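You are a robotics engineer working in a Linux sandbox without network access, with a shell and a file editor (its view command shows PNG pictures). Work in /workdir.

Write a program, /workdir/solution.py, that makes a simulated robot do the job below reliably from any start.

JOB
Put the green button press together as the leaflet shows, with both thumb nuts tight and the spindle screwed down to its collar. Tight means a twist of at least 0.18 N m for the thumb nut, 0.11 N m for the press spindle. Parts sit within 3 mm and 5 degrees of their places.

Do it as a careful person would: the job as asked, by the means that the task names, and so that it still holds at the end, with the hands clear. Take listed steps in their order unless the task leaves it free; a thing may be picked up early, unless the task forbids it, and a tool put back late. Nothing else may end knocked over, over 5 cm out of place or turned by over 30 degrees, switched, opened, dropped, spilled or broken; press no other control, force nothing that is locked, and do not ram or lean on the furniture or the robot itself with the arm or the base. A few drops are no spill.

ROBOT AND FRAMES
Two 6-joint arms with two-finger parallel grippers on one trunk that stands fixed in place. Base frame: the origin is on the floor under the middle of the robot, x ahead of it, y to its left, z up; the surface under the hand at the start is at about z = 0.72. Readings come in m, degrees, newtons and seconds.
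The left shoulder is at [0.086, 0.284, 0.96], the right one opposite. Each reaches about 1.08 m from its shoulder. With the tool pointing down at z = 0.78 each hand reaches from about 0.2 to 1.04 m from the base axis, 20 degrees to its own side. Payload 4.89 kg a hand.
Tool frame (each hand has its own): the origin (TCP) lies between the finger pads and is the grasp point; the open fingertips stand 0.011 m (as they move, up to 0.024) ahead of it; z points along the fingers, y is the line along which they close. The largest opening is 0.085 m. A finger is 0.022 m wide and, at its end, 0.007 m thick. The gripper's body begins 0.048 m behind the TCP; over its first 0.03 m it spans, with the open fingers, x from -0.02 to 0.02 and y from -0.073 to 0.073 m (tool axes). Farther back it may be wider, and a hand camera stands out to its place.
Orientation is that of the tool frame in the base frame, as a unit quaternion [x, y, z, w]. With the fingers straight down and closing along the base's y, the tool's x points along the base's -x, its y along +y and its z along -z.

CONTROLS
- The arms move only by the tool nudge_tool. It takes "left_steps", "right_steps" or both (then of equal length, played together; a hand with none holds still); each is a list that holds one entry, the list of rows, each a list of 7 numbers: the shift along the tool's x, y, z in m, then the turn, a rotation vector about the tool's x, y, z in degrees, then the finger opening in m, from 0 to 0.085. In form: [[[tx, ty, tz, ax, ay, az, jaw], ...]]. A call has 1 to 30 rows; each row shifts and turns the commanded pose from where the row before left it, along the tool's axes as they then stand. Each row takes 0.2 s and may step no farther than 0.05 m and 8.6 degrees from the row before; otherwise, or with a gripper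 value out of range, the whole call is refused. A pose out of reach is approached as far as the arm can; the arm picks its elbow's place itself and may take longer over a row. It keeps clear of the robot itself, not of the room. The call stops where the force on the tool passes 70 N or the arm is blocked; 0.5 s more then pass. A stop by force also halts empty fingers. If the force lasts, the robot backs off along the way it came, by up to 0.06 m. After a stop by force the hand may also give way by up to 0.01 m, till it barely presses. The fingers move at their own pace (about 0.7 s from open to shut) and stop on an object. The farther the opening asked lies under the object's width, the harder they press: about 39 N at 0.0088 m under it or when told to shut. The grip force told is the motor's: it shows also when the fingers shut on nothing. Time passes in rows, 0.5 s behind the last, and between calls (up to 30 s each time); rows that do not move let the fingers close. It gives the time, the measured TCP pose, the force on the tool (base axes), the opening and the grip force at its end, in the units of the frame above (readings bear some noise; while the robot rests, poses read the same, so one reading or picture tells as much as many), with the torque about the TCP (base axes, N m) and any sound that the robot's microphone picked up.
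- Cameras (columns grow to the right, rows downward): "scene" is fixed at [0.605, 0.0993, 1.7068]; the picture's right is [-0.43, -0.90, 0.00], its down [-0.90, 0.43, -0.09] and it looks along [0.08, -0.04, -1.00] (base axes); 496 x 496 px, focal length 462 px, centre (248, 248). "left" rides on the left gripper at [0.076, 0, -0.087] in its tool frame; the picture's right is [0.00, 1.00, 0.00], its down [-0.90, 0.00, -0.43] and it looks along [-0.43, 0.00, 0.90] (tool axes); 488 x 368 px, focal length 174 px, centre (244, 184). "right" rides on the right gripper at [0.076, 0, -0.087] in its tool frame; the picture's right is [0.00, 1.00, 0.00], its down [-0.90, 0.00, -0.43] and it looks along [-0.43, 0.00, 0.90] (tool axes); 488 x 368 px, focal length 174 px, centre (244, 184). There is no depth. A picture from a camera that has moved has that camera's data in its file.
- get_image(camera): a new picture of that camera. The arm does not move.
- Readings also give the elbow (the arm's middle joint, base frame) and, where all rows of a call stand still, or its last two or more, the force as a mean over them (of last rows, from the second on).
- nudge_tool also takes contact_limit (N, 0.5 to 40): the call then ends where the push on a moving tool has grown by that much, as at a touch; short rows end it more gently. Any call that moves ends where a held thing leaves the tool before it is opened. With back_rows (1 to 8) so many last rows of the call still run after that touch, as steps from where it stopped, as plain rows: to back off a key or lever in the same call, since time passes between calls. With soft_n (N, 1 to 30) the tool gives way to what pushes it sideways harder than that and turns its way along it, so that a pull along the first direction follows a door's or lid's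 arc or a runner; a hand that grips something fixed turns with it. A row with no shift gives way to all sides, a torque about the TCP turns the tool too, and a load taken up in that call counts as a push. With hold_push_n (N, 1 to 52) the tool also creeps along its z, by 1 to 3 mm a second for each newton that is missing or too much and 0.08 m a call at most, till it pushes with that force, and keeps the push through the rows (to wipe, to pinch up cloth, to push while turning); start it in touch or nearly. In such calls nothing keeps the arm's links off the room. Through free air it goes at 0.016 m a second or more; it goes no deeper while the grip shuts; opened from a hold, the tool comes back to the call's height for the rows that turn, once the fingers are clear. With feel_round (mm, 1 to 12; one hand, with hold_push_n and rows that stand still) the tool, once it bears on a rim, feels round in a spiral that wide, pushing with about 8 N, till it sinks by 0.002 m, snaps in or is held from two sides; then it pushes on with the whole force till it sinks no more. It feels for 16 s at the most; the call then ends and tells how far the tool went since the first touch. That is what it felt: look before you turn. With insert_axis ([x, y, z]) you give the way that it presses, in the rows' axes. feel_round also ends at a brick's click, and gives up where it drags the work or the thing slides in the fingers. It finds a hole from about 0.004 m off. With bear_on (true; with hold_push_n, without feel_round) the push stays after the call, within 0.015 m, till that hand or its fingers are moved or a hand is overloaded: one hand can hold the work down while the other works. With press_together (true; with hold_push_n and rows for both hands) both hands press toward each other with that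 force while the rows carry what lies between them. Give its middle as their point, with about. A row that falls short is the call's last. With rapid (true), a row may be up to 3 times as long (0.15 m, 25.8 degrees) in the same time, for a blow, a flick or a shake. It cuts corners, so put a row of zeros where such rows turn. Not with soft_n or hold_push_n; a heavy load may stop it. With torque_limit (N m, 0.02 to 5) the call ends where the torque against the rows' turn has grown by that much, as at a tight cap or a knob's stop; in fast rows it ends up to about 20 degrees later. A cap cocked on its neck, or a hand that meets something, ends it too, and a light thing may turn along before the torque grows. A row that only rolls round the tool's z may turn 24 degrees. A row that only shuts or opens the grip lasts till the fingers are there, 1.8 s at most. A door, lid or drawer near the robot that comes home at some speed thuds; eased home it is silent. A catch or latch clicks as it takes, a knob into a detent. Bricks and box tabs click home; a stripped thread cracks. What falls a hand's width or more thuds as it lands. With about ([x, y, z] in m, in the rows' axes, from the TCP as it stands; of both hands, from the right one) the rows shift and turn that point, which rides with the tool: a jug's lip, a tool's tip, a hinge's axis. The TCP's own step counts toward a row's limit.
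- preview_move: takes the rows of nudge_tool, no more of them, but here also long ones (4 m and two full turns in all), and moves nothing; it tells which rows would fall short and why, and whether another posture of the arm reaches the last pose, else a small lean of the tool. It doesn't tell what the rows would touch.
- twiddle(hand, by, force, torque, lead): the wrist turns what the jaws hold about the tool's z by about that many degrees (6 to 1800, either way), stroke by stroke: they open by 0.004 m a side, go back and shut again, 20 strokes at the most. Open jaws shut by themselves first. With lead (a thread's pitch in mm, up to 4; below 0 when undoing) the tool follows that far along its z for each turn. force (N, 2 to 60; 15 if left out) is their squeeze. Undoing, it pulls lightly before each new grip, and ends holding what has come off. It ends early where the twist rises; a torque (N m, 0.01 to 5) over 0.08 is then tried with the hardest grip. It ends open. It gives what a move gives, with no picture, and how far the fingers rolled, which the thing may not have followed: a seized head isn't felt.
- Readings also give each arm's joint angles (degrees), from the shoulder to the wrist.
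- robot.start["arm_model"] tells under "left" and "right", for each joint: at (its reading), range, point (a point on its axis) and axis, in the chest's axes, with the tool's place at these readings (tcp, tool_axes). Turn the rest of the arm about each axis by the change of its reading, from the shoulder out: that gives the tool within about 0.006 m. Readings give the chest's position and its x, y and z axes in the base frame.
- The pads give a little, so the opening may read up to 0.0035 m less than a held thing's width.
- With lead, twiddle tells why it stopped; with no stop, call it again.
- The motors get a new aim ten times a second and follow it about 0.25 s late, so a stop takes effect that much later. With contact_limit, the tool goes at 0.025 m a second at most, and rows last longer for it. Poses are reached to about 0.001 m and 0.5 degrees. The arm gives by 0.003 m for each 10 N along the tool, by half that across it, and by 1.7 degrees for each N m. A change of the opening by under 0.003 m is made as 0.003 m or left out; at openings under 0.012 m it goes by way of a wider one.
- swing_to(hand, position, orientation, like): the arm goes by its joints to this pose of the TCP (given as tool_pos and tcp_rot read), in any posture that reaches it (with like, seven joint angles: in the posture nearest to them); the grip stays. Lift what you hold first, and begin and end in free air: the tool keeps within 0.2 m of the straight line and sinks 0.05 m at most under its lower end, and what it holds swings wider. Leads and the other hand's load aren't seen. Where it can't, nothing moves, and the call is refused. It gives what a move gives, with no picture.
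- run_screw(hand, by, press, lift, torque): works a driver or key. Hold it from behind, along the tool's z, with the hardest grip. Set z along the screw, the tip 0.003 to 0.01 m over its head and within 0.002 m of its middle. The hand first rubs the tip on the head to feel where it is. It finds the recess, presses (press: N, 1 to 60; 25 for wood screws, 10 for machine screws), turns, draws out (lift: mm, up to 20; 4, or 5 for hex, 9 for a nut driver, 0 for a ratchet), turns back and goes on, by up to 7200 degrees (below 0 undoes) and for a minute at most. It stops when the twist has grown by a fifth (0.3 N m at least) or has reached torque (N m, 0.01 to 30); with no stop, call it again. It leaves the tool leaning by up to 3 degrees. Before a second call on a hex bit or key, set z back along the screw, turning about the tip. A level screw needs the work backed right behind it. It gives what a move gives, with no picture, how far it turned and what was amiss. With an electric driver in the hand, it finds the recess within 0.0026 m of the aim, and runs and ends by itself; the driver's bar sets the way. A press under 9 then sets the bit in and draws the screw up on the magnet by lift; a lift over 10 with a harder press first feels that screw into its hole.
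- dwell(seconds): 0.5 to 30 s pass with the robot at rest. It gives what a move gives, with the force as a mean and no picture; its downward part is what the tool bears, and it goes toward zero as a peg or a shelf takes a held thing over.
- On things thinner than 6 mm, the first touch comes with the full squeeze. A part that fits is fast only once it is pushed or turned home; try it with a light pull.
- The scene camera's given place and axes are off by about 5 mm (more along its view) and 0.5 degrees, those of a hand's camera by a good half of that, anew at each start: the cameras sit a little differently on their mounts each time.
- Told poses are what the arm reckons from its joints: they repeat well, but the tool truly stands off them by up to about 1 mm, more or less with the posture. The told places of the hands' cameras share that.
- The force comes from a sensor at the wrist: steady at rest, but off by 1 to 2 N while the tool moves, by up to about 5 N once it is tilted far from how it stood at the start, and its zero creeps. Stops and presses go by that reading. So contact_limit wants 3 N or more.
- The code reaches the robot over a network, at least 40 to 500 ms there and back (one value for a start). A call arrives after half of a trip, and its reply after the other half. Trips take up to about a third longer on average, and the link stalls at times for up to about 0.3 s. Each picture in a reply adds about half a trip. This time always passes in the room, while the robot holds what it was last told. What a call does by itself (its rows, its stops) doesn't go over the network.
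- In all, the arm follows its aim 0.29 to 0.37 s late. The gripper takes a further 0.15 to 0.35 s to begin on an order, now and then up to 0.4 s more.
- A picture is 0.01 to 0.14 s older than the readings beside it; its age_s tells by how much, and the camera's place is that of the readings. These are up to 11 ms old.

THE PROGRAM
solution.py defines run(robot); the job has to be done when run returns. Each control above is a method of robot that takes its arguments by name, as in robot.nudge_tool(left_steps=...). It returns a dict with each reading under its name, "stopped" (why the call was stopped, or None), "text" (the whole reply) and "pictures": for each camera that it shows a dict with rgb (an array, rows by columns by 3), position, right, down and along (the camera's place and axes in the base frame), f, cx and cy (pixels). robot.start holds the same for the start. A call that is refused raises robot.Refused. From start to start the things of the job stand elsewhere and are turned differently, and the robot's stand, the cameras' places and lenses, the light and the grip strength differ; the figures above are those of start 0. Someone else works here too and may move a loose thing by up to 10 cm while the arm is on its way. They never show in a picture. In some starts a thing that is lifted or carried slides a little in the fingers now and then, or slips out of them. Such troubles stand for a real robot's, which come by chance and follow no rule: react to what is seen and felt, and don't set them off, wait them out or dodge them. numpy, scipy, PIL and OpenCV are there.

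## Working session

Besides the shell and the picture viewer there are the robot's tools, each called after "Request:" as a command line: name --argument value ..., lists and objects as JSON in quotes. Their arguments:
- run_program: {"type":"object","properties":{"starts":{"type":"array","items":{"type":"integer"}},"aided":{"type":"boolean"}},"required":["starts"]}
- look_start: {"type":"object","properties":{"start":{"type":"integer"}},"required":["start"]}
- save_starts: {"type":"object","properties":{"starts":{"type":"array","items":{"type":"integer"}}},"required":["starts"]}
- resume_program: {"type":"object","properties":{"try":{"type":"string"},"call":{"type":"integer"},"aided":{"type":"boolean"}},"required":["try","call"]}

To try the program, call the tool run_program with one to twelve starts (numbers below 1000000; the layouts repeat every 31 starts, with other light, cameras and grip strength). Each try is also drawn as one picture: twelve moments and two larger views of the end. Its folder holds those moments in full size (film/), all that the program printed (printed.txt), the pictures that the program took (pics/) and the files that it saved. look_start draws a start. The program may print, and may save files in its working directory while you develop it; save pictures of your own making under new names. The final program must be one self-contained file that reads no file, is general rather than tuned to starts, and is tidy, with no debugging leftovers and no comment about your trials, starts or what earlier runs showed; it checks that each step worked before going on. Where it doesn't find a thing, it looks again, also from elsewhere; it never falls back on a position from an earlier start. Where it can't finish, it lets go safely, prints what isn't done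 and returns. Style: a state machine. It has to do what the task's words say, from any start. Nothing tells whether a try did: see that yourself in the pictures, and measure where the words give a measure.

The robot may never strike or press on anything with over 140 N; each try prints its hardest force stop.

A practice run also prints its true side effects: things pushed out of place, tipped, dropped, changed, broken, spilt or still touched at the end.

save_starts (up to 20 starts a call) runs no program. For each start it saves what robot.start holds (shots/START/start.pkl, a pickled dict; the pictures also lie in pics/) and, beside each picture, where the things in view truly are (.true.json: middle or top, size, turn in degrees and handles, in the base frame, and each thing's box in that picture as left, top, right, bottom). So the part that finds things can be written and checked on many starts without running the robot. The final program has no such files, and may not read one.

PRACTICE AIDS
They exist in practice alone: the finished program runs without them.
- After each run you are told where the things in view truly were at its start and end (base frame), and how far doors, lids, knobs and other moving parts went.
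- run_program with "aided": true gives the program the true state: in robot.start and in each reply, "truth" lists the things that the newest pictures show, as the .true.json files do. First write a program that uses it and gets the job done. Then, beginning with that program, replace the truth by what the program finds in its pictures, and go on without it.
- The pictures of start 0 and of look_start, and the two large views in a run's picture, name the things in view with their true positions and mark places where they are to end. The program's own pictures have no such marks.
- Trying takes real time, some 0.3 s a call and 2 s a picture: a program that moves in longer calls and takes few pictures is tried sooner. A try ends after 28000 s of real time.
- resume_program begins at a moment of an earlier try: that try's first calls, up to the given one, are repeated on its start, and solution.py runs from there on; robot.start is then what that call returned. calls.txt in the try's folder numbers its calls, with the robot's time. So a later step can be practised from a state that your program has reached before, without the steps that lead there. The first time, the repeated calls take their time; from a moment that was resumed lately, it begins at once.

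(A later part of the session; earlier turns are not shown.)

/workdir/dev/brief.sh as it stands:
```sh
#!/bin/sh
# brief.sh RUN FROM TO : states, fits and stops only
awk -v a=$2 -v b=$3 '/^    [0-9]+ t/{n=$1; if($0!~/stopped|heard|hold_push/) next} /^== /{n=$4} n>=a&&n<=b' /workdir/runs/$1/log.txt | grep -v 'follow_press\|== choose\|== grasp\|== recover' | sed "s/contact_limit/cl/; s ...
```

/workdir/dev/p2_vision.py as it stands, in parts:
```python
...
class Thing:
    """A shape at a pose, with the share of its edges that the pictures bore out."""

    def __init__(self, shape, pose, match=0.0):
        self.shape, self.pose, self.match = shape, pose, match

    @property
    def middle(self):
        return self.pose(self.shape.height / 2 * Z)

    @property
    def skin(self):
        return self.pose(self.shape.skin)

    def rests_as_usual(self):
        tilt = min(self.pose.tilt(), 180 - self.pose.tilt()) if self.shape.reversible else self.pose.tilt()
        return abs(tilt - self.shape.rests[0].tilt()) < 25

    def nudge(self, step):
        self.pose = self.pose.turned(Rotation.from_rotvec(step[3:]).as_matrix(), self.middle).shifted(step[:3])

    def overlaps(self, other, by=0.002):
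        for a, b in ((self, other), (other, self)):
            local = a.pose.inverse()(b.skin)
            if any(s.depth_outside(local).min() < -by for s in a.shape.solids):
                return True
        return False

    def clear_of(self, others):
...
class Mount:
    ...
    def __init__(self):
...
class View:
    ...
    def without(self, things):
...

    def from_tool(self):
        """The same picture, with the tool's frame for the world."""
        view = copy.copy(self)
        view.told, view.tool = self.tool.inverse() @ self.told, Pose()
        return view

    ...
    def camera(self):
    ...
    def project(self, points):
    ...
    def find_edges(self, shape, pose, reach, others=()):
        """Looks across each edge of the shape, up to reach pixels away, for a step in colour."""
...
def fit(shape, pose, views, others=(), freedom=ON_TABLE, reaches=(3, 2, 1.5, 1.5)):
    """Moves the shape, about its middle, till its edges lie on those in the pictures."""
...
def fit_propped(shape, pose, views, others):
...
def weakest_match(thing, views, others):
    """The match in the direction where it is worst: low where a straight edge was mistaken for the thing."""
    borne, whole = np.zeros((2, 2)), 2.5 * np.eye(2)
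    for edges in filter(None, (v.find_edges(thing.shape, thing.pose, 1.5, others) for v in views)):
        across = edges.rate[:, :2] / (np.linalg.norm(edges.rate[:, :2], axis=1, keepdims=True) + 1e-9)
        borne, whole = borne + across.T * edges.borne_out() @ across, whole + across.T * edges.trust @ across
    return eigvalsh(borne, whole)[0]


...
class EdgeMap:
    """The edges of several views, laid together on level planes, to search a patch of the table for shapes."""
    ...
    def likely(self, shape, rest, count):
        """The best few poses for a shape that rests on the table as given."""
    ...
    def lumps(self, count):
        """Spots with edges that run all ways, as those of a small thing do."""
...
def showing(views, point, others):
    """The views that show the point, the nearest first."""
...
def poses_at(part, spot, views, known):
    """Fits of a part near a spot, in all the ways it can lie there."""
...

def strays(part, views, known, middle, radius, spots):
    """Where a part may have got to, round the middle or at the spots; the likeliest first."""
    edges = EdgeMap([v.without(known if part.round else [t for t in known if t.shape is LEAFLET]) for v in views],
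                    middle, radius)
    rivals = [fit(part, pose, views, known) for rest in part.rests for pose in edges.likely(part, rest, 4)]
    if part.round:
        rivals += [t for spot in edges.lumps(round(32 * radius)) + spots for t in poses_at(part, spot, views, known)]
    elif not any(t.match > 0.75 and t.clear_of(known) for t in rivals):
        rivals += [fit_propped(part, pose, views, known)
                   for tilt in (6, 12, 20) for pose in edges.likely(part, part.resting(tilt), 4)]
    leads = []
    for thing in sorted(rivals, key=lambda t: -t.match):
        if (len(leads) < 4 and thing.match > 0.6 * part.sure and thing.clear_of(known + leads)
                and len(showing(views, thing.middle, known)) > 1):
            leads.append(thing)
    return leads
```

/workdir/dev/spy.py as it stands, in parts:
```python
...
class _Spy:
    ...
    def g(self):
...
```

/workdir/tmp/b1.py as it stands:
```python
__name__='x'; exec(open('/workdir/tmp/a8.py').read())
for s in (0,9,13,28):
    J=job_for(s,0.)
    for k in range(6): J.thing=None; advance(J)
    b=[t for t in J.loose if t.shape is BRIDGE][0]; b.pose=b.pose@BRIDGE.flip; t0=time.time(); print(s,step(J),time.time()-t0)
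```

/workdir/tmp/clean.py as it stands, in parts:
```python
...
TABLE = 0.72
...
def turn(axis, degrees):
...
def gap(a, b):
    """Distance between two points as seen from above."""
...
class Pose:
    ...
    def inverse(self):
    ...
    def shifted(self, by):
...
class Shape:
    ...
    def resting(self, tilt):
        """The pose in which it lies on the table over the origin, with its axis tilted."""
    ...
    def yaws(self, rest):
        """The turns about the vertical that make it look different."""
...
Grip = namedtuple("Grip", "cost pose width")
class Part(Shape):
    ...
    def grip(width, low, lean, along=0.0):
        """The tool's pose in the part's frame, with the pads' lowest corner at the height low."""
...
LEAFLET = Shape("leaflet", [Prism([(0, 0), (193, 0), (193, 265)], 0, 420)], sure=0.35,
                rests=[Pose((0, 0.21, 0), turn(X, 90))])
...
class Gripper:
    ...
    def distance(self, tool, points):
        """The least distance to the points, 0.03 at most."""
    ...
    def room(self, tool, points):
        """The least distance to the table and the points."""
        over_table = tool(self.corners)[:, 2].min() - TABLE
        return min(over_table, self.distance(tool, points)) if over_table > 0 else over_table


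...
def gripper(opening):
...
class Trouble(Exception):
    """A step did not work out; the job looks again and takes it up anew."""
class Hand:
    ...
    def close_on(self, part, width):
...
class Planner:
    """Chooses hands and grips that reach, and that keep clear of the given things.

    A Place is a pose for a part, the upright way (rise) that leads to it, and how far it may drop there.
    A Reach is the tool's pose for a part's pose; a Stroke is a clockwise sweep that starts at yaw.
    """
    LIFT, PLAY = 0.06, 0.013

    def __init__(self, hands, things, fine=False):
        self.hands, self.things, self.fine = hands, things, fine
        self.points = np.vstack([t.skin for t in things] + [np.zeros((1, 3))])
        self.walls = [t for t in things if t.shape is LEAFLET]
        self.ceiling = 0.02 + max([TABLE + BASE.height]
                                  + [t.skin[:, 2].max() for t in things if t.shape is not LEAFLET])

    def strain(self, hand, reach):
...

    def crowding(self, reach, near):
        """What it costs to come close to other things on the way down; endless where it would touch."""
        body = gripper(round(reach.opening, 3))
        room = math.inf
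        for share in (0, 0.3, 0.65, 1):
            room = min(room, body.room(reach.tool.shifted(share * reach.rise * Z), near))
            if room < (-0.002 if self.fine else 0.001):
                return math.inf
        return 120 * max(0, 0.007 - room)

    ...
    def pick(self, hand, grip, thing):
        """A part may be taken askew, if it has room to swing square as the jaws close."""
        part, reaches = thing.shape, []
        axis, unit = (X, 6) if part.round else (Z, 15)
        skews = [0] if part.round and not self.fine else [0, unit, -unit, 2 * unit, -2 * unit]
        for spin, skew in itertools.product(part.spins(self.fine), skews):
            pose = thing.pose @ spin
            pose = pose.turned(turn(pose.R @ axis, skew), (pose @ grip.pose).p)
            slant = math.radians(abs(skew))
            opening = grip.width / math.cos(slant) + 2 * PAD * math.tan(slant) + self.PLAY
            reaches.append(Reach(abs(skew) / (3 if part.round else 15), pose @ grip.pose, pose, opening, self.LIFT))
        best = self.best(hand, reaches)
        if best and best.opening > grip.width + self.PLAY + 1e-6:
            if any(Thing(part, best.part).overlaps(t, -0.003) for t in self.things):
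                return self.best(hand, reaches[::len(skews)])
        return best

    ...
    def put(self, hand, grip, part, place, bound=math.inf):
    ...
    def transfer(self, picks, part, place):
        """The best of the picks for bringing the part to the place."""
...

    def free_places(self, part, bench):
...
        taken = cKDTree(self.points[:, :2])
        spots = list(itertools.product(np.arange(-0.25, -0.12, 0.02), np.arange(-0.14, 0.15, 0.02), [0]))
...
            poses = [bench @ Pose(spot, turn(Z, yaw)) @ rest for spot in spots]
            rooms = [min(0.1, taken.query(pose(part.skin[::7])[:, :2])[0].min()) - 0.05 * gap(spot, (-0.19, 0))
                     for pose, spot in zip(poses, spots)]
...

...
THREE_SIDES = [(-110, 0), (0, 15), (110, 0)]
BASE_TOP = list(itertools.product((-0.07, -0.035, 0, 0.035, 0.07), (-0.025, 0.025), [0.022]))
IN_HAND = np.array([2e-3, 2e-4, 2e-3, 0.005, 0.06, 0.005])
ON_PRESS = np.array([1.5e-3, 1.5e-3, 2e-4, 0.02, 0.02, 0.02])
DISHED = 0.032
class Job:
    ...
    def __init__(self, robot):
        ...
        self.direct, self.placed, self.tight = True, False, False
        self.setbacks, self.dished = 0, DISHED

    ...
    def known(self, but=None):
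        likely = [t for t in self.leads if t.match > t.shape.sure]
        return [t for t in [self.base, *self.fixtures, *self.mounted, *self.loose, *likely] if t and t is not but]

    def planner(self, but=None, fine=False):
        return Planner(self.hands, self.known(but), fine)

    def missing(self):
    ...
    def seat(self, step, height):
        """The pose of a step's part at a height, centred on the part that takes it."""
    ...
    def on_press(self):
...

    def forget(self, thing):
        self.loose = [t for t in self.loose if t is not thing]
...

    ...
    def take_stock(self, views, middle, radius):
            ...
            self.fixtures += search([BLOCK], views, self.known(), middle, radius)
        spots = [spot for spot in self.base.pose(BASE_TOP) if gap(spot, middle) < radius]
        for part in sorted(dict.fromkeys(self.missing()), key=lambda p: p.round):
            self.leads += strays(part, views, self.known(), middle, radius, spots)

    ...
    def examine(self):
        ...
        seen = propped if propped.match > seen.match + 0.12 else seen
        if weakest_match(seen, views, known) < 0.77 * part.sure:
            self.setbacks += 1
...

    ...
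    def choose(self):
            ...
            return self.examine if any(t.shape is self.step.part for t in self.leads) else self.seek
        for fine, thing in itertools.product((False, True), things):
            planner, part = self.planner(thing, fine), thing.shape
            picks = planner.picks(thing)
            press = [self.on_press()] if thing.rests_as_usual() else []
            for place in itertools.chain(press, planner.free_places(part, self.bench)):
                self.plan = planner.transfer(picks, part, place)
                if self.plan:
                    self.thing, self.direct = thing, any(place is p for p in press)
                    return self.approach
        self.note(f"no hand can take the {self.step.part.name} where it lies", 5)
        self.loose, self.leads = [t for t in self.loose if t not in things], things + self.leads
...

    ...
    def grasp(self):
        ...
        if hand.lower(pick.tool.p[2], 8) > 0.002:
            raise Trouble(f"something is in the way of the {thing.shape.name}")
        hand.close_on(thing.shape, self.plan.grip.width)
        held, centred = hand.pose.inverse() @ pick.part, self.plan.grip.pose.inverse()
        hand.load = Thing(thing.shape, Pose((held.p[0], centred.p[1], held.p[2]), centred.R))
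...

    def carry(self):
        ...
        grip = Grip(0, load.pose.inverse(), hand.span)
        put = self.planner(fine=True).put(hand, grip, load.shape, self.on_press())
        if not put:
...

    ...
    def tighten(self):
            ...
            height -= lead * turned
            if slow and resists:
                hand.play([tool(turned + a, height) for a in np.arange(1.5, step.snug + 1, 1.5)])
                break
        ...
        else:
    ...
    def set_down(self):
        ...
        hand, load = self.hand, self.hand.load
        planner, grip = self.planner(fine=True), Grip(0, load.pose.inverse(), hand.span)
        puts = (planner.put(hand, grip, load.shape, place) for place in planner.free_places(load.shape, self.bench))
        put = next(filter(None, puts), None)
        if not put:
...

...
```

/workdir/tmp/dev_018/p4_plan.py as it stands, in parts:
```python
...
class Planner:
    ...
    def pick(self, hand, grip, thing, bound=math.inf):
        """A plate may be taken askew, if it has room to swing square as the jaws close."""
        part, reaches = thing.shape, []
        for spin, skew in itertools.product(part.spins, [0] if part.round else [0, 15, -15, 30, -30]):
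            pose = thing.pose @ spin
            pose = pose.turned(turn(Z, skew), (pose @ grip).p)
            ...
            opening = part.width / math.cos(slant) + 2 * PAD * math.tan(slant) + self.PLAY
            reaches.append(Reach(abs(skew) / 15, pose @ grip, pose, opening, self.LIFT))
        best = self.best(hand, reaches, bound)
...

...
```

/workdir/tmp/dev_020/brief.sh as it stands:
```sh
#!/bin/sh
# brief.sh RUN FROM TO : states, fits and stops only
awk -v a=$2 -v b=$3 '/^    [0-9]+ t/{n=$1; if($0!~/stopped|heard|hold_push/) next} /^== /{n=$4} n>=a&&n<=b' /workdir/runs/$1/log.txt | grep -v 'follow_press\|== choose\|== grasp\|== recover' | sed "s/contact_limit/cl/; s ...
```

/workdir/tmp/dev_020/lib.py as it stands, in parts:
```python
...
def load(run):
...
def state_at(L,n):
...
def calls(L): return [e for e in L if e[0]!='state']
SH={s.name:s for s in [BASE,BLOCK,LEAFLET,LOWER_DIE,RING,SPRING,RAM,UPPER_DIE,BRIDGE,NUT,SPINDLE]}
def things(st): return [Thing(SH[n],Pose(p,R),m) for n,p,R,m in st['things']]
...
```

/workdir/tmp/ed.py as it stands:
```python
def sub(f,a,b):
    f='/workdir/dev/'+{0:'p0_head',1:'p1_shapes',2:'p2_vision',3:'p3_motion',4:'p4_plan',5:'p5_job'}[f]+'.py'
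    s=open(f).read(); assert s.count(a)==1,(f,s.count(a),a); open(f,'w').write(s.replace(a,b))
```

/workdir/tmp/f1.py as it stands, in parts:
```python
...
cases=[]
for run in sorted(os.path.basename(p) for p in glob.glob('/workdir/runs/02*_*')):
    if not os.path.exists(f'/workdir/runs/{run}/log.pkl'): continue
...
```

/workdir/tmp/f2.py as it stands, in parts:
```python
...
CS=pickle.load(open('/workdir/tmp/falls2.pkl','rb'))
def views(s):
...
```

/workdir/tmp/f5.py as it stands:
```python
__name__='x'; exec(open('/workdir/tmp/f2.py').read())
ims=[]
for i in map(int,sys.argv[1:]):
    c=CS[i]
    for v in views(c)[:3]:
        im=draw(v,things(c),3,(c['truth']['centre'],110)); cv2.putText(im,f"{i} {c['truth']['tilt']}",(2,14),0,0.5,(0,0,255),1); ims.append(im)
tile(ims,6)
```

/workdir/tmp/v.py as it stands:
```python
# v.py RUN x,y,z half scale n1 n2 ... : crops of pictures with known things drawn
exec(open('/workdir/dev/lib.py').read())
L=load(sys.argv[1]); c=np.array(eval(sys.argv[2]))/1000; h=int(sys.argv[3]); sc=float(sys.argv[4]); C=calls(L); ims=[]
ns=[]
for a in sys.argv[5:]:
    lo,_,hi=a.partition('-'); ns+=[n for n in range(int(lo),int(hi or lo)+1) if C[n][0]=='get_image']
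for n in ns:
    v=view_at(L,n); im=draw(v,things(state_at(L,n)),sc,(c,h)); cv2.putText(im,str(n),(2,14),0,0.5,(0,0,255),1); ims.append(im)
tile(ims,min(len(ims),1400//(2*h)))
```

View /workdir/tmp/m.png

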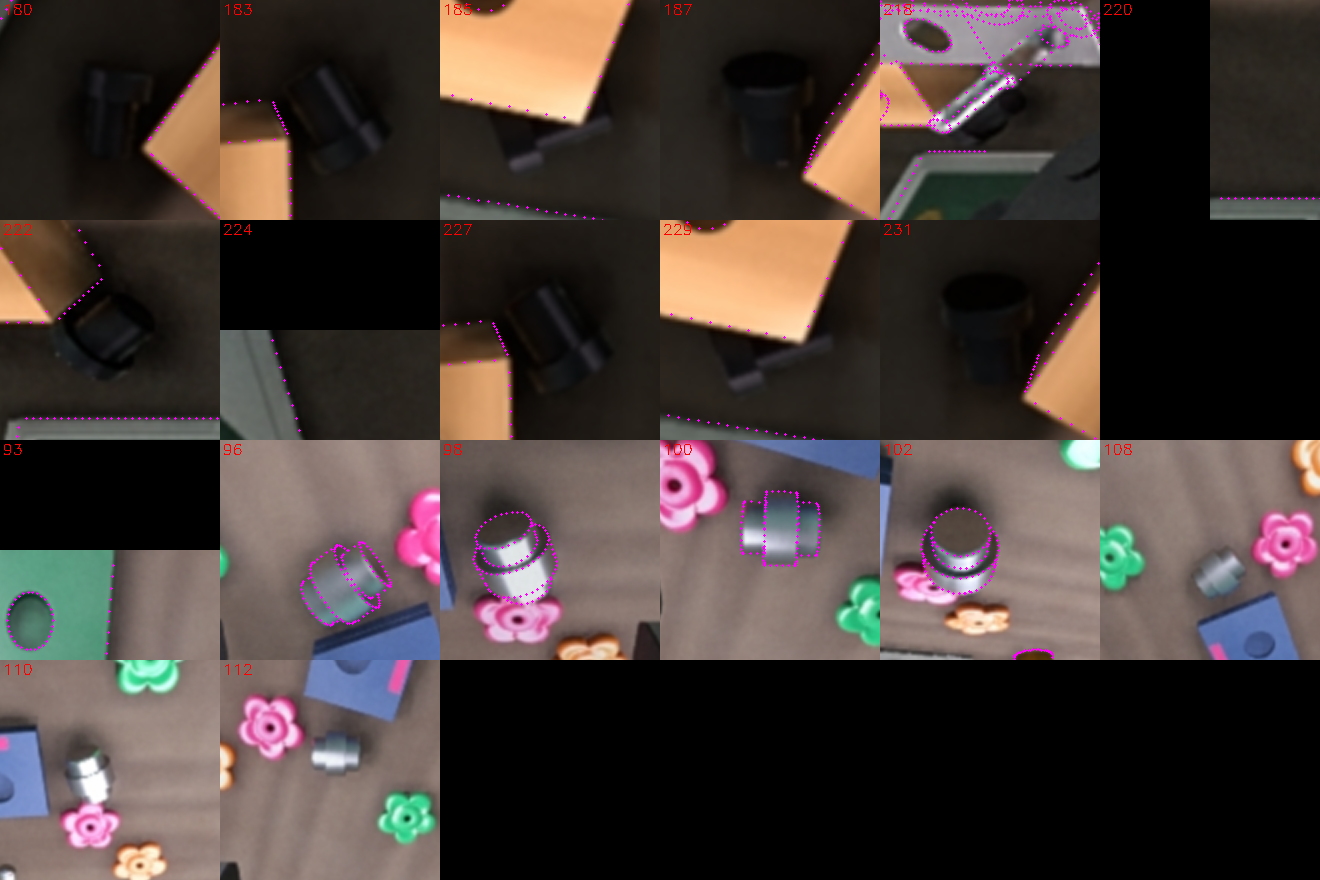

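```bash
cd /workdir; cat > tmp/w1.py <<'E'
exec(open('/workdir/dev/lib.py').read())
def touch(run,n):
    L=load(run); C=calls(L); d=C[n][2]; side='left' if 'left_steps' in C[n][1] else 'right'
    tool=Pose(d[side+'_tool_pos'],Rotation.from_quat(d[side+'_tcp_rot']).as_matrix()); g=gripper(round(d[side+'_width'],3))
    K=things(state_at(L,n-1)); out=[]
    for t in K:
        loc=tool.inverse()(t.skin); D=np.maximum.reduceat(loc@g.normals.T-g.offsets,g.firsts,axis=1); i,j=np.unravel_index(D.argmin(),D.shape)
        if D[i,j]<.02: out.append(f'{t.shape.name} {D[i,j]*1000:.1f} solid{j} at{(loc[i]*1000).round()}')
    c=tool(g.corners); k=c[:,2].argmin()
    F=np.array(d[side+'_contact_force'])-C[n-1][2][side+'_contact_force']; M=np.array(d[side+'_moment'])-C[n-1][2][side+'_moment']
    print(run,n,side,'table',round((c[k,2]-TABLE)*1000,1),(g.corners[k]*1000).round(),out,'F',F@tool.R,'M',M@tool.R,'arm',(np.cross(F,M)/(F@F)@tool.R*1000).round())
for a in sys.argv[1:]:
    r,n=a.split(':'); touch(r,int(n))
E
python3 tmp/w1.py 021_start148:54 021_start148:74 021_start148:94 021_start150:278 021_start152:174; grep -n 'search\|take_stock\] press spindle\|strays press' runs/021_start143/log.txt | cut -c1-420; grep -B14 'not home\|== tighten' runs/021_start152/log.txt | grep 'check\] press spindle\|== ' | tail -12
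```

```text
021_start148 54 left table 14.9 [-11. -31.  22.] ['press base 0.1 solid1 at[-3. 31. 21.]', 'spindle block 4.8 solid4 at[ 16. -33.  26.]', 'lower die 5.8 solid4 at[-14. -18.  27.]'] F [ 3.93 -0.26 -3.25] M [-0.18 -0.02 -0.11] arm [-1. 39. -4.]
021_start148 74 left table 14.9 [-11.  31.  22.] ['press base 0.6 solid1 at[-9. 32. 14.]', 'spindle block 8.9 solid5 at[ 17. -24.  33.]', 'lower die 6.5 solid1 at[-13.  17.  28.]'] F [ 2.49  0.09 -3.88] M [-0.13  0.11 -0.09] arm [20. 35. 13.]
021_start148 94 left table 14.9 [-11. -31.  22.] ['press base 0.6 solid1 at[-2. 32. 22.]', 'spindle block 4.9 solid4 at[ 16. -33.  26.]', 'lower die 6.3 solid4 at[-14. -17.  26.]'] F [ 3.98  0.22 -3.19] M [-0.15 -0.03 -0.11] arm [-4. 35. -3.]
021_start150 278 left table 29.0 [ 11. -29.  23.] ['leaflet 14.2 solid3 at[ 34.  68. -25.]', 'spindle block 2.4 solid4 at[ -7. -31.  25.]', 'upper die 8.1 solid4 at[ 11. -14.  31.]'] F [-0.1   0.29 -0.88] M [0.02 0.03 0.01] arm [ 37. -22. -12.]
021_start152 174 left table 11.6 [ 11. -32.  22.] ['ram plate 6.1 solid4 at[ 15. -18.  26.]'] F [-1.17 -0.63 -1.86] M [-0.    0.04  0.01] arm [12.  5. -9.]
4:  search 1 press base:0.71(739.2 -24.7 787.8)
5:  search 2 leaflet:0.72(941.7 -40.4 720.0) leaflet:0.35(344.6 -400.0 720.0)
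18:  search 2 leaflet:0.81(936.9 -38.5 720.0)
19:  search 11 press bridge:0.91(825.5 82.3 730.0) ram plate:0.87(568.1 261.0 726.0) spindle block:0.87(825.2 -155.4 740.0) die spring:0.81(631.6 21.8 746.0) die spring:0.81(611.4 156.0 746.0) thumb nut:0.78(602.6 -75.4 727.5) die ring:0.78(829.4 -315.5 730.7) upper die:0.78(574.2 -266.4 736.8) thumb nut:0.78(884.3 -246.0 727.5) lower die:0.56(717.9 -342.1 736.8) press spindle:0.54(683.2 -164.2 735.7)
47:  fit[take_stock] press spindle m0.06 at(685.4 -159.3 735.7) d(2.2 4.9 -0.0) r(0.0 0.0 5.8)
50:  strays press spindle 0.54(634.0 -269.4 757.8)t180
159:  strays press spindle 0.62(633.1 -268.4 757.7)t180 0.22(830.5 -430.8 735.7)t72 0.22(929.9 -205.3 735.7)t72 0.21(656.0 -417.4 757.8)t180
254:  strays press spindle 0.22(757.7 59.4 757.7)t72
612:  strays press spindle 0.63(634.3 -268.8 757.8)t180 0.32(775.5 -78.3 757.7)t72 0.21(698.0 -528.1 735.7)t72 0.21(832.6 -436.2 735.7)t72
== carry call 433 step 8
== insert call 437 step 8
== tighten call 443 step 8
== carry call 546 step 9
== insert call 550 step 9
== tighten call 557 step 9
== check call 572 step 9
  fit[check] press spindle m0.45 at(933.5 22.9 867.4) d(-1.1 1.1 -0.4) r(0.0 0.3 0.0)
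== tighten call 576 step 9
== check call 590 step 9
  fit[check] press spindle m0.31 at(936.6 21.9 864.1) d(2.0 0.2 0.3) r(0.7 -1.5 0.0)
== tighten call 594 step 9
```

```bash
cd /workdir; dev/brief.sh 021_start152 174 192 150 | grep -v take_stock | head -12; awk '/== tighten/{t=1} /== check/{t=0} t' runs/021_start152/log.txt | grep 'torque\|== t' | sed "s/{'torque_limit': [0-9.]*}//; s/stopped in row \([0-9]*\).*twist[^0-9]*/ROW \1 /; s/^ *//" | cut -c1-150
```

```text
174 t460 l 6 {'cl': 8} p(817 55 755) F(-2 -1 2) w49 row 6 touch
!!  grasp Trouble('something is in the way of the ram plate')
== look_near 176 step 4
strays ram plate 0.83(829 95 726)t0
== examine 182 step 4
fit[examine] ram plate m0.81 at(829 95 726) d(-0 0 -0) r(-0 -0 -0)
fit[propped] ram plate m0.83 at(829 95 725) d(0 0 -0) r(-0 -0 -0)
== approach 189 step 4 tilt 0 direct True w36 lean 32/32 cost 4.6
fit[approach] ram plate m0.85 at(829 96 726) d(-0 0 -0) r(0 0 0)
== tighten call 299 step 7
308 t771 r 16  p(927.0 -30.9 883.8) F(-1.2 -0.8 0.8) M[0.03, -0.17, 0.19] w29.2 stopped in row 16 (right hand): the torque grew by the amount asked; t
312 t785 r 30  p(928.0 -42.4 883.8) F(-0.3 1.1 2.8) M[-0.2, 0.06, -0.03] w29.2 
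316 t795 r 16  p(927.0 -30.7 883.6) F(-1.9 -1.5 0.9) M[0.08, -0.21, 0.17] w30.0 stopped in row 16 (right hand): the torque grew by the amount asked; t
320 t810 r 30  p(927.6 -42.4 882.7) F(-0.8 0.8 2.8) M[-0.19, 0.07, -0.02] w30.0 
324 t820 r 16  p(926.7 -30.6 882.4) F(-1.5 0.1 0.6) M[0.07, -0.18, 0.19] w28.8 
328 t832 r 16  p(927.2 -30.7 882.1) F(-2.3 -1.0 1.0) M[0.08, -0.21, 0.18] w28.8 stopped in row 16 (right hand): the torque grew by the amount asked; t
332 t846 r 30  p(928.0 -42.4 881.9) F(-0.9 0.6 2.7) M[-0.18, 0.08, 0.0] w28.8 
336 t856 r 16  p(926.9 -30.6 881.6) F(-2.2 -1.7 1.1) M[0.12, -0.22, 0.23] w30.0 stopped in row 16 (right hand): the torque grew by the amount asked; t
340 t871 r 30  p(927.6 -42.4 881.6) F(-0.7 -0.1 2.2) M[-0.09, 0.1, 0.08] w30.0 
344 t881 r 16  p(927.2 -30.5 881.1) F(-2.1 -0.4 0.8) M[0.09, -0.2, 0.23] w28.8 stopped in row 16 (right hand): the torque grew by the amount asked; th
348 t896 r 30  p(927.6 -42.7 880.7) F(-1.3 0.3 2.2) M[-0.1, 0.06, 0.04] w28.8 
352 t906 r 16  p(926.0 -30.2 880.6) F(-2.3 0.2 0.3) M[0.13, -0.13, 0.25] w30.0 stopped in row 16 (right hand): the torque grew by the amount asked; th
356 t920 r 30  p(928.1 -42.0 880.3) F(-0.8 0.6 2.6) M[-0.15, 0.1, 0.04] w30.0 
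360 t930 r 16  p(926.7 -30.4 879.9) F(-2.4 0.4 0.8) M[0.15, -0.19, 0.24] w29.2 stopped in row 16 (right hand): the torque grew by the amount asked; th
364 t945 r 30  p(927.9 -42.3 880.0) F(-0.9 0.3 2.9) M[-0.14, 0.12, 0.05] w28.8 
368 t954 r 16  p(927.0 -30.8 879.3) F(2.6 2.2 1.0) M[0.07, -0.05, 0.23] w30.0 
372 t967 r 16  p(926.2 -30.5 878.6) F(-1.6 2.0 0.6) M[0.12, -0.1, 0.24] w30.0 stopped in row 16 (right hand): the torque grew by the amount asked; the
376 t981 r 30  p(928.5 -41.9 879.4) F(-0.3 0.5 2.8) M[-0.16, 0.11, 0.02] w30.0 
380 t991 r 16  p(926.6 -30.4 878.4) F(-4.4 -0.6 0.9) M[0.14, -0.07, 0.22] w29.2 
384 t1003 r 16  p(926.4 -30.6 877.8) F(-1.3 0.4 0.7) M[0.09, -0.11, 0.19] w29.2 
388 t1014 r 16  p(926.8 -30.6 877.7) F(-1.7 -0.9 0.8) M[0.11, -0.14, 0.21] w29.2 
392 t1026 r 16  p(926.6 -31.1 877.5) F(-2.5 -1.2 0.9) M[0.02, -0.19, -0.01] w29.2 stopped in row 16 (right hand): the torque grew by the amount asked;
396 t1035 r 30  p(934.5 -45.1 877.3) F(0.9 0.7 2.7) M[-0.31, 0.04, 0.09] w29.2 stopped in row 4 (right hand): the torque grew by the amount asked; the
== tighten call 443 step 8
452 t1183 l 16  p(933.5 90.2 884.5) F(-5.1 2.5 -0.6) M[0.13, -0.15, 0.12] w29.2 
456 t1195 l 16  p(933.3 90.3 883.9) F(-4.8 2.9 0.1) M[0.23, -0.15, 0.13] w28.8 
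460 t1208 l 16  p(933.1 90.3 883.9) F(-4.5 3.2 0.1) M[0.23, -0.1, 0.12] w28.8 
464 t1222 l 16  p(933.3 90.5 883.0) F(-4.5 2.3 -0.5) M[0.23, -0.08, 0.12] w28.8 
468 t1235 l 16  p(933.4 90.4 883.0) F(-3.9 2.7 0.0) M[0.21, -0.08, 0.12] w28.8 
472 t1249 l 16  p(933.3 90.1 882.5) F(-3.9 2.8 -0.5) M[0.26, -0.08, 0.09] w28.8 
476 t1262 l 16  p(933.4 90.6 881.6) F(-1.4 3.2 -0.3) M[0.09, -0.12, 0.13] w28.8 
480 t1274 l 16  p(930.1 87.8 881.5) F(-2.2 0.0 -0.1) M[0.02, -0.23, 0.04] w28.8 stopped in row 12 (left hand): the torque grew by the amount asked; th
484 t1287 l 30  p(928.9 83.9 881.8) F(-3.3 3.0 0.0) M[-0.01, -0.16, 0.03] w29.6 
488 t1298 l 16  p(933.3 90.7 881.5) F(-0.5 3.2 -0.5) M[0.06, -0.08, 0.14] w30.0 
492 t1312 l 16  p(933.4 90.1 880.9) F(-2.5 3.0 -0.8) M[0.14, -0.2, 0.17] w30.0 
496 t1326 l 16  p(933.3 90.3 880.5) F(-1.3 3.5 -0.1) M[0.19, -0.08, 0.13] w29.6 
500 t1339 l 16  p(933.5 90.1 880.1) F(-0.8 3.3 -0.4) M[0.18, -0.08, 0.14] w29.6 
504 t1351 l 16  p(931.5 88.3 879.4) F(-1.8 -0.9 0.0) M[0.1, -0.19, 0.08] w29.2 stopped in row 14 (left hand): the torque grew by the amount asked; the
508 t1366 l 30  p(928.2 84.1 879.2) F(-3.0 3.5 -0.1) M[-0.07, -0.17, -0.01] w29.6 
512 t1377 l 16  p(933.5 90.3 879.3) F(-0.4 3.4 -0.2) M[0.18, -0.07, 0.15] w29.6 
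516 t1389 l 16  p(930.9 89.2 879.3) F(-0.7 -0.6 -0.4) M[0.0, -0.13, 0.09] w29.6 stopped in row 14 (left hand): the torque grew by the amount asked; th
520 t1404 l 30  p(928.4 83.7 878.7) F(-3.3 3.1 -0.2) M[-0.04, -0.17, 0.01] w28.8 
524 t1414 l 16  p(933.4 90.5 878.0) F(-1.6 3.6 -0.5) M[0.24, -0.14, 0.17] w30.0 
528 t1426 l 16  p(929.4 86.4 878.2) F(-1.7 -0.9 -0.1) M[0.05, -0.23, -0.09] w30.0 stopped in row 10 (left hand): the torque grew by the amount asked; 
532 t1434 l 30  p(929.9 79.3 878.8) F(-0.8 1.0 -0.5) M[-0.11, -0.06, -0.2] w29.6 stopped in row 5 (left hand): the torque grew by the amount asked; th
== tighten call 557 step 9
566 t1512 l 16  p(927.2 26.2 912.7) F(-2.0 0.8 0.2) M[0.04, -0.28, 0.1] w46.0 stopped in row 8 (left hand): the torque grew by the amount asked; the c
570 t1526 l 30  p(926.6 23.7 912.0) F(-2.0 0.9 -0.4) M[0.02, -0.27, -0.02] w45.1 stopped in row 26 (left hand): the torque grew by the amount asked; t
== tighten call 576 step 9
584 t1551 l 16  p(927.4 26.4 911.8) F(-1.2 0.6 0.7) M[0.05, -0.33, 0.13] w46.8 stopped in row 8 (left hand): the torque grew by the amount asked; the 
588 t1564 l 30  p(926.0 22.2 912.1) F(-2.6 1.4 -0.4) M[-0.01, -0.27, -0.06] w46.8 stopped in row 18 (left hand): the torque grew by the amount asked; 
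== tighten call 594 step 9
604 t1591 l 8  p(932.2 27.2 908.5) F(0.8 2.2 0.3) M[0.25, -0.25, 0.18] w46.4 
608 t1600 l 8  p(932.4 27.2 907.7) F(1.9 2.7 -0.1) M[0.21, -0.14, 0.14] w46.4 
612 t1610 l 8  p(932.1 27.3 907.2) F(-0.9 3.4 -0.6) M[0.2, -0.18, 0.14] w46.4 
616 t1619 l 8  p(932.1 27.6 907.8) F(-1.8 3.0 0.5) M[0.1, -0.19, 0.15] w46.8 
620 t1628 l 8  p(932.1 27.5 906.1) F(0.6 2.5 -0.4) M[0.05, -0.11, 0.15] w46.8 
624 t1637 l 8  p(932.3 27.3 905.8) F(1.3 1.9 -0.5) M[0.0, -0.17, 0.14] w46.8 
628 t1646 l 8  p(932.0 27.4 905.6) F(-1.7 3.6 -0.5) M[0.08, -0.16, 0.16] w46.8 
632 t1656 l 8  p(932.1 27.2 905.4) F(1.0 1.6 1.4) M[0.08, -0.2, 0.18] w46.8 
636 t1666 l 8  p(932.4 27.2 904.7) F(-0.2 2.4 0.5) M[0.19, -0.35, 0.15] w46.8 
640 t1674 l 8  p(932.3 27.1 903.7) F(1.3 2.4 -0.4) M[0.05, -0.13, 0.14] w46.8 
644 t1684 l 8  p(932.1 27.2 903.4) F(-1.2 3.8 -0.4) M[0.08, -0.19, 0.16] w46.8 
648 t1693 l 8  p(932.2 27.2 902.9) F(0.5 1.7 0.3) M[0.1, -0.17, 0.16] w46.8 
652 t1702 l 8  p(932.1 27.7 902.2) F(-1.1 3.0 -0.3) M[0.24, -0.12, 0.12] w46.8 
656 t1711 l 8  p(932.4 27.2 902.2) F(0.3 2.7 0.9) M[0.06, -0.22, 0.16] w46.8 
660 t1720 l 8  p(932.2 27.4 901.5) F(-0.2 2.4 -0.3) M[0.16, -0.36, 0.13] w46.8 
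664 t1729 l 8  p(932.1 27.3 901.2) F(1.0 2.3 0.8) M[0.21, -0.14, 0.16] w46.8 
668 t1738 l 8  p(932.0 27.3 900.8) F(0.9 1.8 0.7) M[0.09, -0.1, 0.16] w46.8 
672 t1748 l 8  p(932.2 27.3 900.3) F(-0.8 0.6 -0.5) M[0.06, -0.19, 0.08] w46.4 stopped in row 8 (left hand): the torque grew by the amount asked; the 
676 t1758 l 30  p(929.6 23.4 901.2) F(-1.7 0.3 -0.3) M[-0.07, -0.2, -0.23] w46.4 stopped in row 6 (left hand): the torque grew by the amount asked; th
```

```bash
cd /workdir; python3 tmp/v.py 021_start147 622,150,830 170 1.3 304-320; grep -h "torque_limit" runs/01[38]*/log.txt runs/02*/log.txt | awk '$4==30' | grep -o 'stopped in row [0-9]*' | awk '{print $4}' | sort -n | uniq -c | tr '\n' ' '
```

```text
      7 2      43 3       8 4       5 5       4 6       1 7       2 8       1 10       2 15       1 18       1 26 
```

View /workdir/tmp/m.png

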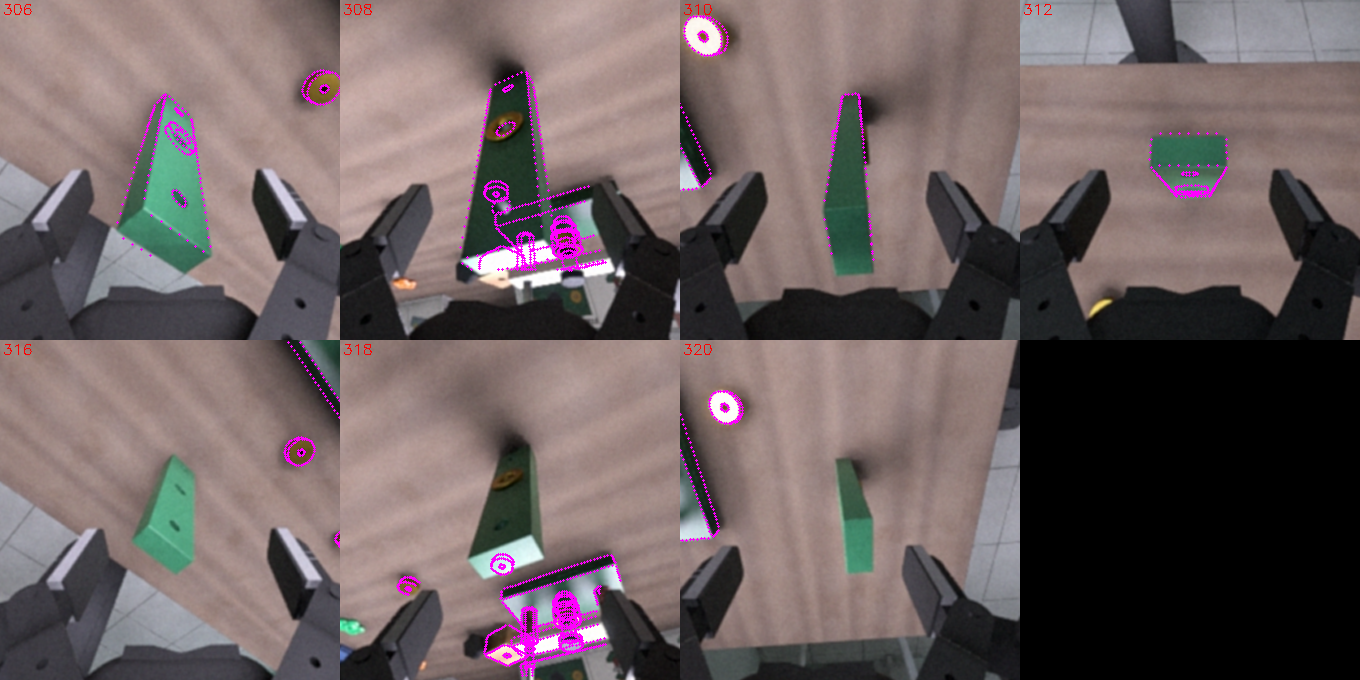

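```bash
cd /workdir; python3 - <<'E'
exec(open('/workdir/tmp/ed.py').read())
sub(1,'''        """The least distance to the table and the points."""
        over_table = tool(self.corners)[:, 2].min() - TABLE
        return min(over_table, self.distance(tool, points)) if over_table > 0 else over_table
''','''        """The least distance to the table and the points."""
        over_table = tool(self.corners)[:, 2].min() - TABLE
        return min(over_table, self.distance(tool, points)) if over_table > 0 else -math.inf
''')
sub(2,'''    def rests_as_usual(self):
        tilt = min(self.pose.tilt(), 180 - self.pose.tilt()) if self.shape.reversible else self.pose.tilt()
        return abs(tilt - self.shape.rests[0].tilt()) < 25
''','''    @property
    def rest(self):
        """Which of the part's rests it is nearest to; 0 is the usual one."""
        tilt = min(self.pose.tilt(), 180 - self.pose.tilt()) if self.shape.reversible else self.pose.tilt()
        return int(np.argmin([abs(tilt - rest.tilt()) for rest in self.shape.rests]))

    def ledge(self):
        """Spots on its flat top, where a small part may have come to lie."""
        if self.shape.round or self.pose.tilt() > 15:
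            return []
        plate = self.shape.solids[0]
        xs, ys = (np.linspace(-half, half, 1 + round(half / 0.016)) for half in plate.outline.max(0) - 0.015)
        return self.pose(list(itertools.product(xs, ys, [plate.z1])))
''')
sub(2,'''    def from_tool(self):''','''    def without_edges(self, things):
        view = copy.copy(self)
        view.open = self.open.copy()
        for thing in things:
            points, tangents, _ = thing.shape.edges(thing.pose.inverse()(self.camera.p))
            ends = [self.project(thing.pose(points + d * tangents))[0] for d in (-0.003, 0.003)]
            cv2.polylines(view.open, np.int32(np.round(np.stack(ends, 1))), False, 0, 3)
        return view

    def from_tool(self):''')
sub(2,'''    """The match in the direction where it is worst: low where a straight edge was mistaken for the thing."""
    borne, whole = np.zeros((2, 2)), 2.5 * np.eye(2)
    for edges in filter(None, (v.find_edges(thing.shape, thing.pose, 1.5, others) for v in views)):
''','''    """The match in its worst direction: low where a straight edge, or one of the others', was taken for it."""
    borne, whole = np.zeros((2, 2)), 2.5 * np.eye(2)
    for edges in filter(None, (v.without_edges(others).find_edges(thing.shape, thing.pose, 1.5, others)
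                               for v in views)):
''')
s=open('dev/p2_vision.py').read(); s=s[:s.index('def strays(')]+'''def credible(rivals, views, known):
    """The best few of these fits that the pictures bear out all round, the likeliest first."""
    leads = []
    for thing in sorted(rivals, key=lambda t: -t.match)[:60]:
        if len(leads) < 4 and thing.match > 0.55 * thing.shape.sure and thing.clear_of(known + leads):
            near = showing(views, thing.middle, known)[:4]
            match = weakest_match(thing, near, known) if len(near) > 1 else 0
            if match > 0.42 * thing.shape.sure:
                leads.append(Thing(thing.shape, thing.pose, match))
    return sorted(leads, key=lambda t: -t.match)


def strays(part, views, known, middle, radius):
    """Where a part may have got to round the middle: on the table, or else on or against other things."""
    edges = EdgeMap([v.without([t for t in known if part.round or t.shape is LEAFLET]) for v in views], middle, radius)
    rivals = [fit(part, pose, views, known) for rest in part.rests for pose in edges.likely(part, rest, 4)]
    if part.round:
        rivals += [t for spot in edges.lumps(round(32 * radius)) for t in poses_at(part, spot, views, known)]
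    leads = credible(rivals, views, known)
    if leads and leads[0].match > 1.2 * part.sure:
        return leads
    if part.round:
        spots = [spot for thing in known for spot in thing.ledge() if gap(spot, middle) < radius]
        rivals += [t for spot in spots for t in poses_at(part, spot, views, known)]
    else:
        rivals += [fit_propped(part, pose, views, known)
                   for tilt in (6, 12, 20) for pose in edges.likely(part, part.resting(tilt), 4)]
    return credible(rivals, views, known)
'''; open('dev/p2_vision.py','w').write(s)
sub(5,'''        spots = [spot for spot in self.base.pose(BASE_TOP) if gap(spot, middle) < radius]
''','')
sub(5,'middle, radius, spots)','middle, radius)')
sub(5,'BASE_TOP = list(itertools.product((-0.07, -0.035, 0, 0.035, 0.07), (-0.025, 0.025), [0.022]))\n','')
sub(5,'if t.match > t.shape.sure]','if t.match > 0.85 * t.shape.sure]')
sub(5,'< 0.77 * part.sure:','< max(0.55, 0.8 - 0.04 * self.setbacks) * part.sure:')
sub(5,'''            if slow and resists:
''','''            if slow and resists and turned < 15:
''')
# planning tiers
sub(4,'''    def crowding(self, reach, near):
        """What it costs to come close to other things on the way down; endless where it would touch."""
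        body = gripper(round(reach.opening, 3))
        room = math.inf
        for share in (0, 0.3, 0.65, 1):
            room = min(room, body.room(reach.tool.shifted(share * reach.rise * Z), near))
            if room < (-0.002 if self.fine else 0.001):
''','''    def crowding(self, reach, near):
        """What it costs to come close to other things on the way down; endless within the margin."""
        body = gripper(round(reach.opening, 3))
        room = math.inf
        for share in (0, 0.3, 0.65, 1):
            room = min(room, body.room(reach.tool.shifted(share * reach.rise * Z), near))
            if room < self.margin:
''')
sub(4,'''    def __init__(self, hands, things, fine=False):
        self.hands, self.things, self.fine = hands, things, fine
''','''    def __init__(self, hands, things, fine=False, margin=0.001):
        self.hands, self.things, self.fine, self.margin = hands, things, fine, margin
''')
sub(4,'''    LIFT, PLAY = 0.06, 0.013
''','''    LIFT, PLAY, GRAZING = 0.06, 0.013, -0.002
''')
sub(4,'''    def free_places(self, part, bench):
        """Roomy places on the table before the press, for the part's usual rest and then for its others."""
''','''    def free_places(self, part, rest, bench):
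        """Roomy places on the table before the press, for the part in that rest."""
''')
sub(4,'''        for rest, yaw in itertools.product(part.rests[:None if self.fine else 2], (180, 135, 225, 90, 270)):
''','''        for yaw in (180, 135, 225, 90, 270)[:len(part.yaws(rest))]:
''')
sub(5,'''    def planner(self, but=None, fine=False):
        return Planner(self.hands, self.known(but), fine)
''','''    def planner(self, but=None, **options):
        return Planner(self.hands, self.known(but), **options)
''')
sub(5,'''        for fine, thing in itertools.product((False, True), things):
            planner, part = self.planner(thing, fine), thing.shape
            picks = planner.picks(thing)
            press = [self.on_press()] if thing.rests_as_usual() else []
            for place in itertools.chain(press, planner.free_places(part, self.bench)):
                self.plan = planner.transfer(picks, part, place)
                if self.plan:
                    self.thing, self.direct = thing, any(place is p for p in press)
                    return self.approach
''','''        tiers = (False, self.margin), (True, self.margin), (True, Planner.GRAZING)
        for (fine, margin), thing in itertools.product(tiers, things):
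            picks = self.planner(thing, fine=fine, margin=margin).picks(thing)
            planner = self.planner(thing, fine=fine, margin=min(margin, Planner.MARGIN))
            for place, self.direct in self.places_for(thing, planner):
                self.thing, self.plan = thing, planner.transfer(picks, thing.shape, place)
                if self.plan:
                    return self.approach
''')
sub(5,'''    def forget(self, thing):''','''    def places_for(self, thing, planner):
        """Where it would help to bring the thing, the best first, and whether that is its seat."""
        if thing.rest == 0:
            yield self.on_press(), True
        for k, rest in enumerate(thing.shape.rests[:thing.rest + 1]):
            for place in planner.free_places(thing.shape, rest, self.bench):
                if k < thing.rest or gap(place.pose.p, thing.pose.p) > 0.04:
                    yield place, False

    def forget(self, thing):''')
sub(4,'LIFT, PLAY, GRAZING = 0.06, 0.013, -0.002','LIFT, PLAY, MARGIN, GRAZING = 0.06, 0.013, 0.001, -0.002')
sub(4,'margin=0.001','margin=MARGIN')
sub(5,'put = self.planner(fine=True).put(','put = self.planner(fine=True, margin=Planner.GRAZING).put(')
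sub(5,'''        planner, grip = self.planner(fine=True), Grip(0, load.pose.inverse(), hand.span)
        puts = (planner.put(hand, grip, load.shape, place) for place in planner.free_places(load.shape, self.bench))
''','''        planner, grip = self.planner(fine=True, margin=0), Grip(0, load.pose.inverse(), hand.span)
        puts = (planner.put(hand, grip, load.shape, place)
                for rest in load.shape.rests for place in planner.free_places(load.shape, rest, self.bench))
''')
sub(5,'''            raise Trouble(f"something is in the way of the {thing.shape.name}")
        hand.close_on(thing.shape, self.plan.grip.width)
''','''            self.margin += 0.002
            raise Trouble(f"something is in the way of the {thing.shape.name}")
        hand.close_on(thing.shape, self.plan.grip.width)
        self.margin = Planner.MARGIN
''')
sub(5,'self.setbacks, self.dished = 0, DISHED','self.setbacks, self.margin, self.dished = 0, Planner.MARGIN, DISHED')
E
python3 tmp/a8.py 28 11:0 11:180 23 17:0 17:90; python3 tmp/b1.py; sed -i 's/runs\/02\*_\*/runs\/02[01]_*/' tmp/f1.py; python3 tmp/f1.py | head -1; cat > tmp/f8.py <<'E'
__name__='x'; exec(open('/workdir/tmp/f2.py').read())
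def one(i):
    c=CS[i]; part=SH[c['part']]; V=views(c); K=things(c); t0=time.time(); tr=c['truth']
    f=strays(part,V,K,c['middle'],.25); d=[np.linalg.norm(t.middle-tr['centre']) for t in f]
    return (bool(d) and d[0]<.008 and len(f)<3), f"{i} {c['run'][2:]} {c['part'][:9]} t{tr['tilt']} z{tr['centre'][2]} d{gap(c['middle'],tr['centre']):.2f} | "+' '.join(f"{t.match:.2f}({e*1000:.0f}mm)" for t,e in zip(f,d))+f' {time.time()-t0:.0f}s'
cv2.setNumThreads(1); one.__module__='__main__'
with Pool(2) as P: R=P.map(one,[i for i,c in enumerate(CS) if c['truth'] and c['run'][:3]==sys.argv[1]],1)
print(len(R),sum(r[0] for r in R)); print('\n'.join(r[1] for r in R if not r[0]))
E
python3 tmp/f8.py 021
```

```text
28 r40/40:3.2 r41/40:9.6 r16/16:1.4 l16/16:1.3 l32/32:4.6 r24/24:1.9 l40/40:4.1 r16/16:1.2 l16/16:1.3 r32/40:2.5 16
11:0          r15/60:4.6w22 13
11:180          l28/24:3.9>r32/40:2.4 1
23 l0/0:0.7 r40/40:3.6 l0/0:0.6 l0/0:0.6 l24/24:4.4 l0/0:0.5 l0/0:0.8 l0/0:0.4 l0/0:0.5 l40/32:2.5 6
17:0          r30/60:4.0 0
17:90          r30/45:2.6 0
0 l32/58:4.8>l45/45:4.2>l0/0:0.5 2.184722423553467
9 r45/45:5.5>r45/45:4.3>r0/0:0.6 2.3459630012512207
13 r32/58:4.6>l66/24:4.1>l0/0:0.6 2.173356056213379
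28 l32/58:5.0>l22/68:5.8>l40/40:4.2 4.243939399719238
221
53 33
49 1_start133 lower die t90 z0.737 d0.23 | 0.30(0mm) 0.21(489mm) 0.18(477mm) 19s
54 1_start135 thumb nut t0 z0.727 d0.00 | 0.73(1mm) 0.27(271mm) 0.24(248mm) 5s
56 1_start143 lower die t180 z0.737 d0.12 | 0.25(139mm) 22s
57 1_start143 die ring t180 z0.731 d0.04 | 0.76(1mm) 0.32(233mm) 0.26(243mm) 0.25(251mm) 5s
59 1_start144 die ring t0 z0.731 d0.00 | 0.75(1mm) 0.25(288mm) 0.24(315mm) 6s
60 1_start144 upper die t180 z0.737 d0.07 | 0.73(1mm) 0.34(278mm) 0.28(267mm) 0.22(285mm) 5s
61 1_start146 lower die t0 z0.737 d0.00 | 0.63(0mm) 0.29(218mm) 0.26(253mm) 0.24(217mm) 6s
62 1_start146 lower die t0 z0.737 d0.00 | 0.65(0mm) 0.25(219mm) 0.23(226mm) 0.23(256mm) 6s
63 1_start146 die ring t0 z0.731 d0.00 | 0.78(1mm) 0.19(205mm) 0.19(211mm) 6s
66 1_start146 thumb nut t180 z0.727 d0.06 | 0.66(1mm) 0.29(239mm) 0.25(224mm) 0.24(264mm) 6s
68 1_start147 lower die t90 z0.737 d0.10 | 0.35(1mm) 0.26(238mm) 0.23(243mm) 0.18(161mm) 9s
72 1_start147 press bri t90 z0.8 d0.02 |  4s
73 1_start148 lower die t180 z0.737 d0.12 |  25s
78 1_start148 die ring t0 z0.731 d0.01 | 0.24(8mm) 14s
80 1_start148 thumb nut t0 z0.727 d0.01 | 0.81(1mm) 0.28(254mm) 0.27(276mm) 0.25(314mm) 6s
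86 1_start151 lower die t90 z0.737 d0.44 |  22s
87 1_start151 lower die t90 z0.737 d0.02 | 0.26(48mm) 0.25(79mm) 0.25(1mm) 0.21(96mm) 9s
94 1_start153 lower die t90 z0.737 d0.08 | 0.33(206mm) 0.27(184mm) 0.24(204mm) 0.16(6mm) 17s
96 1_start153 thumb nut t0 z0.727 d0.00 | 0.75(1mm) 0.36(261mm) 0.30(157mm) 4s
100 1_start154 upper die t0 z0.737 d0.00 | 0.71(1mm) 0.22(222mm) 0.21(232mm) 3s
```

```bash
cd /workdir; python3 - <<'E'
exec(open('/workdir/tmp/ed.py').read())
sub(4,'''        """A part may be taken askew, if it has room to swing square as the jaws close."""
        part, reaches = thing.shape, []
        axis, unit = (X, 6) if part.round else (Z, 15)
        skews = [0] if part.round and not self.fine else [0, unit, -unit, 2 * unit, -2 * unit]
''','''        """A plate may be taken askew, if it has room to swing square as the jaws close."""
        part, reaches = thing.shape, []
        skews = [0] if part.round else [0, 15, -15, 30, -30]
''')
sub(4,'turn(pose.R @ axis, skew)','turn(pose.R @ Z, skew)')
sub(4,'abs(skew) / (3 if part.round else 15)','abs(skew) / 15')
E
(python3 tmp/a8.py 28 11:0 11:45 11:135 11:225 11:315 > tmp/o1.txt &) ; python3 tmp/f5.py 56 73 78 94; sleep 45; cat tmp/o1.txt; dev/brief.sh 021_start152 40 62
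```

```text
28 r40/40:3.2 r40/40:5.8 r16/16:1.4 l16/16:1.3 l32/32:4.6 r24/24:1.9 l40/40:4.1 r16/16:1.2 l16/16:1.3 r32/40:2.5 7
11:0          r15/60:4.6w22 2
11:45          r18/60:3.6 0
11:135          r28/72:4.9 0
11:225          l28/72:4.9 0
11:315          r19/12:2.6>r32/40:2.4 0
fit[check] lower die m0.43 at(934 23 748) d(-0 -0 0) r(0 -0 0)
fit[check] lower die m0.39 at(933 22 752) d(-2 -1 -0) r(0 -0 -0)
== approach 43 step 1 tilt 0 direct True w38 lean 40/40 cost 5.9
fit[approach] die ring m0.81 at(1032 -10 730) d(0 1 0) r(0 -0 0)
** injected drop die ring in carry
51 t135 r 4  p(973 3 913) F(-0 1 0) w58  heard: thud
== check 53 step 1
== look_near 57 step 1
fit[take_stock] ram plate m0.76 at(824 28 726) d(-0 0 -0) r(-0 0 -0)
fit[take_stock] upper die m0.78 at(924 -152 736) d(-0 0 -0) r(0 0 -0)
fit[take_stock] thumb nut m0.69 at(866 -103 727) d(-0 0 -0) r(0 0 0)
fit[take_stock] thumb nut m0.66 at(820 -165 727) d(-0 0 -0) r(0 -0 -0)
fit[take_stock] die spring m0.57 at(737 87 746) d(-0 0 -0) r(0 0 0)
fit[take_stock] die spring m0.57 at(749 32 746) d(-0 0 -0) r(0 -0 0)
strays die ring 0.86(1040 -10 730)t0 0.47(948 -53 761)t90
```

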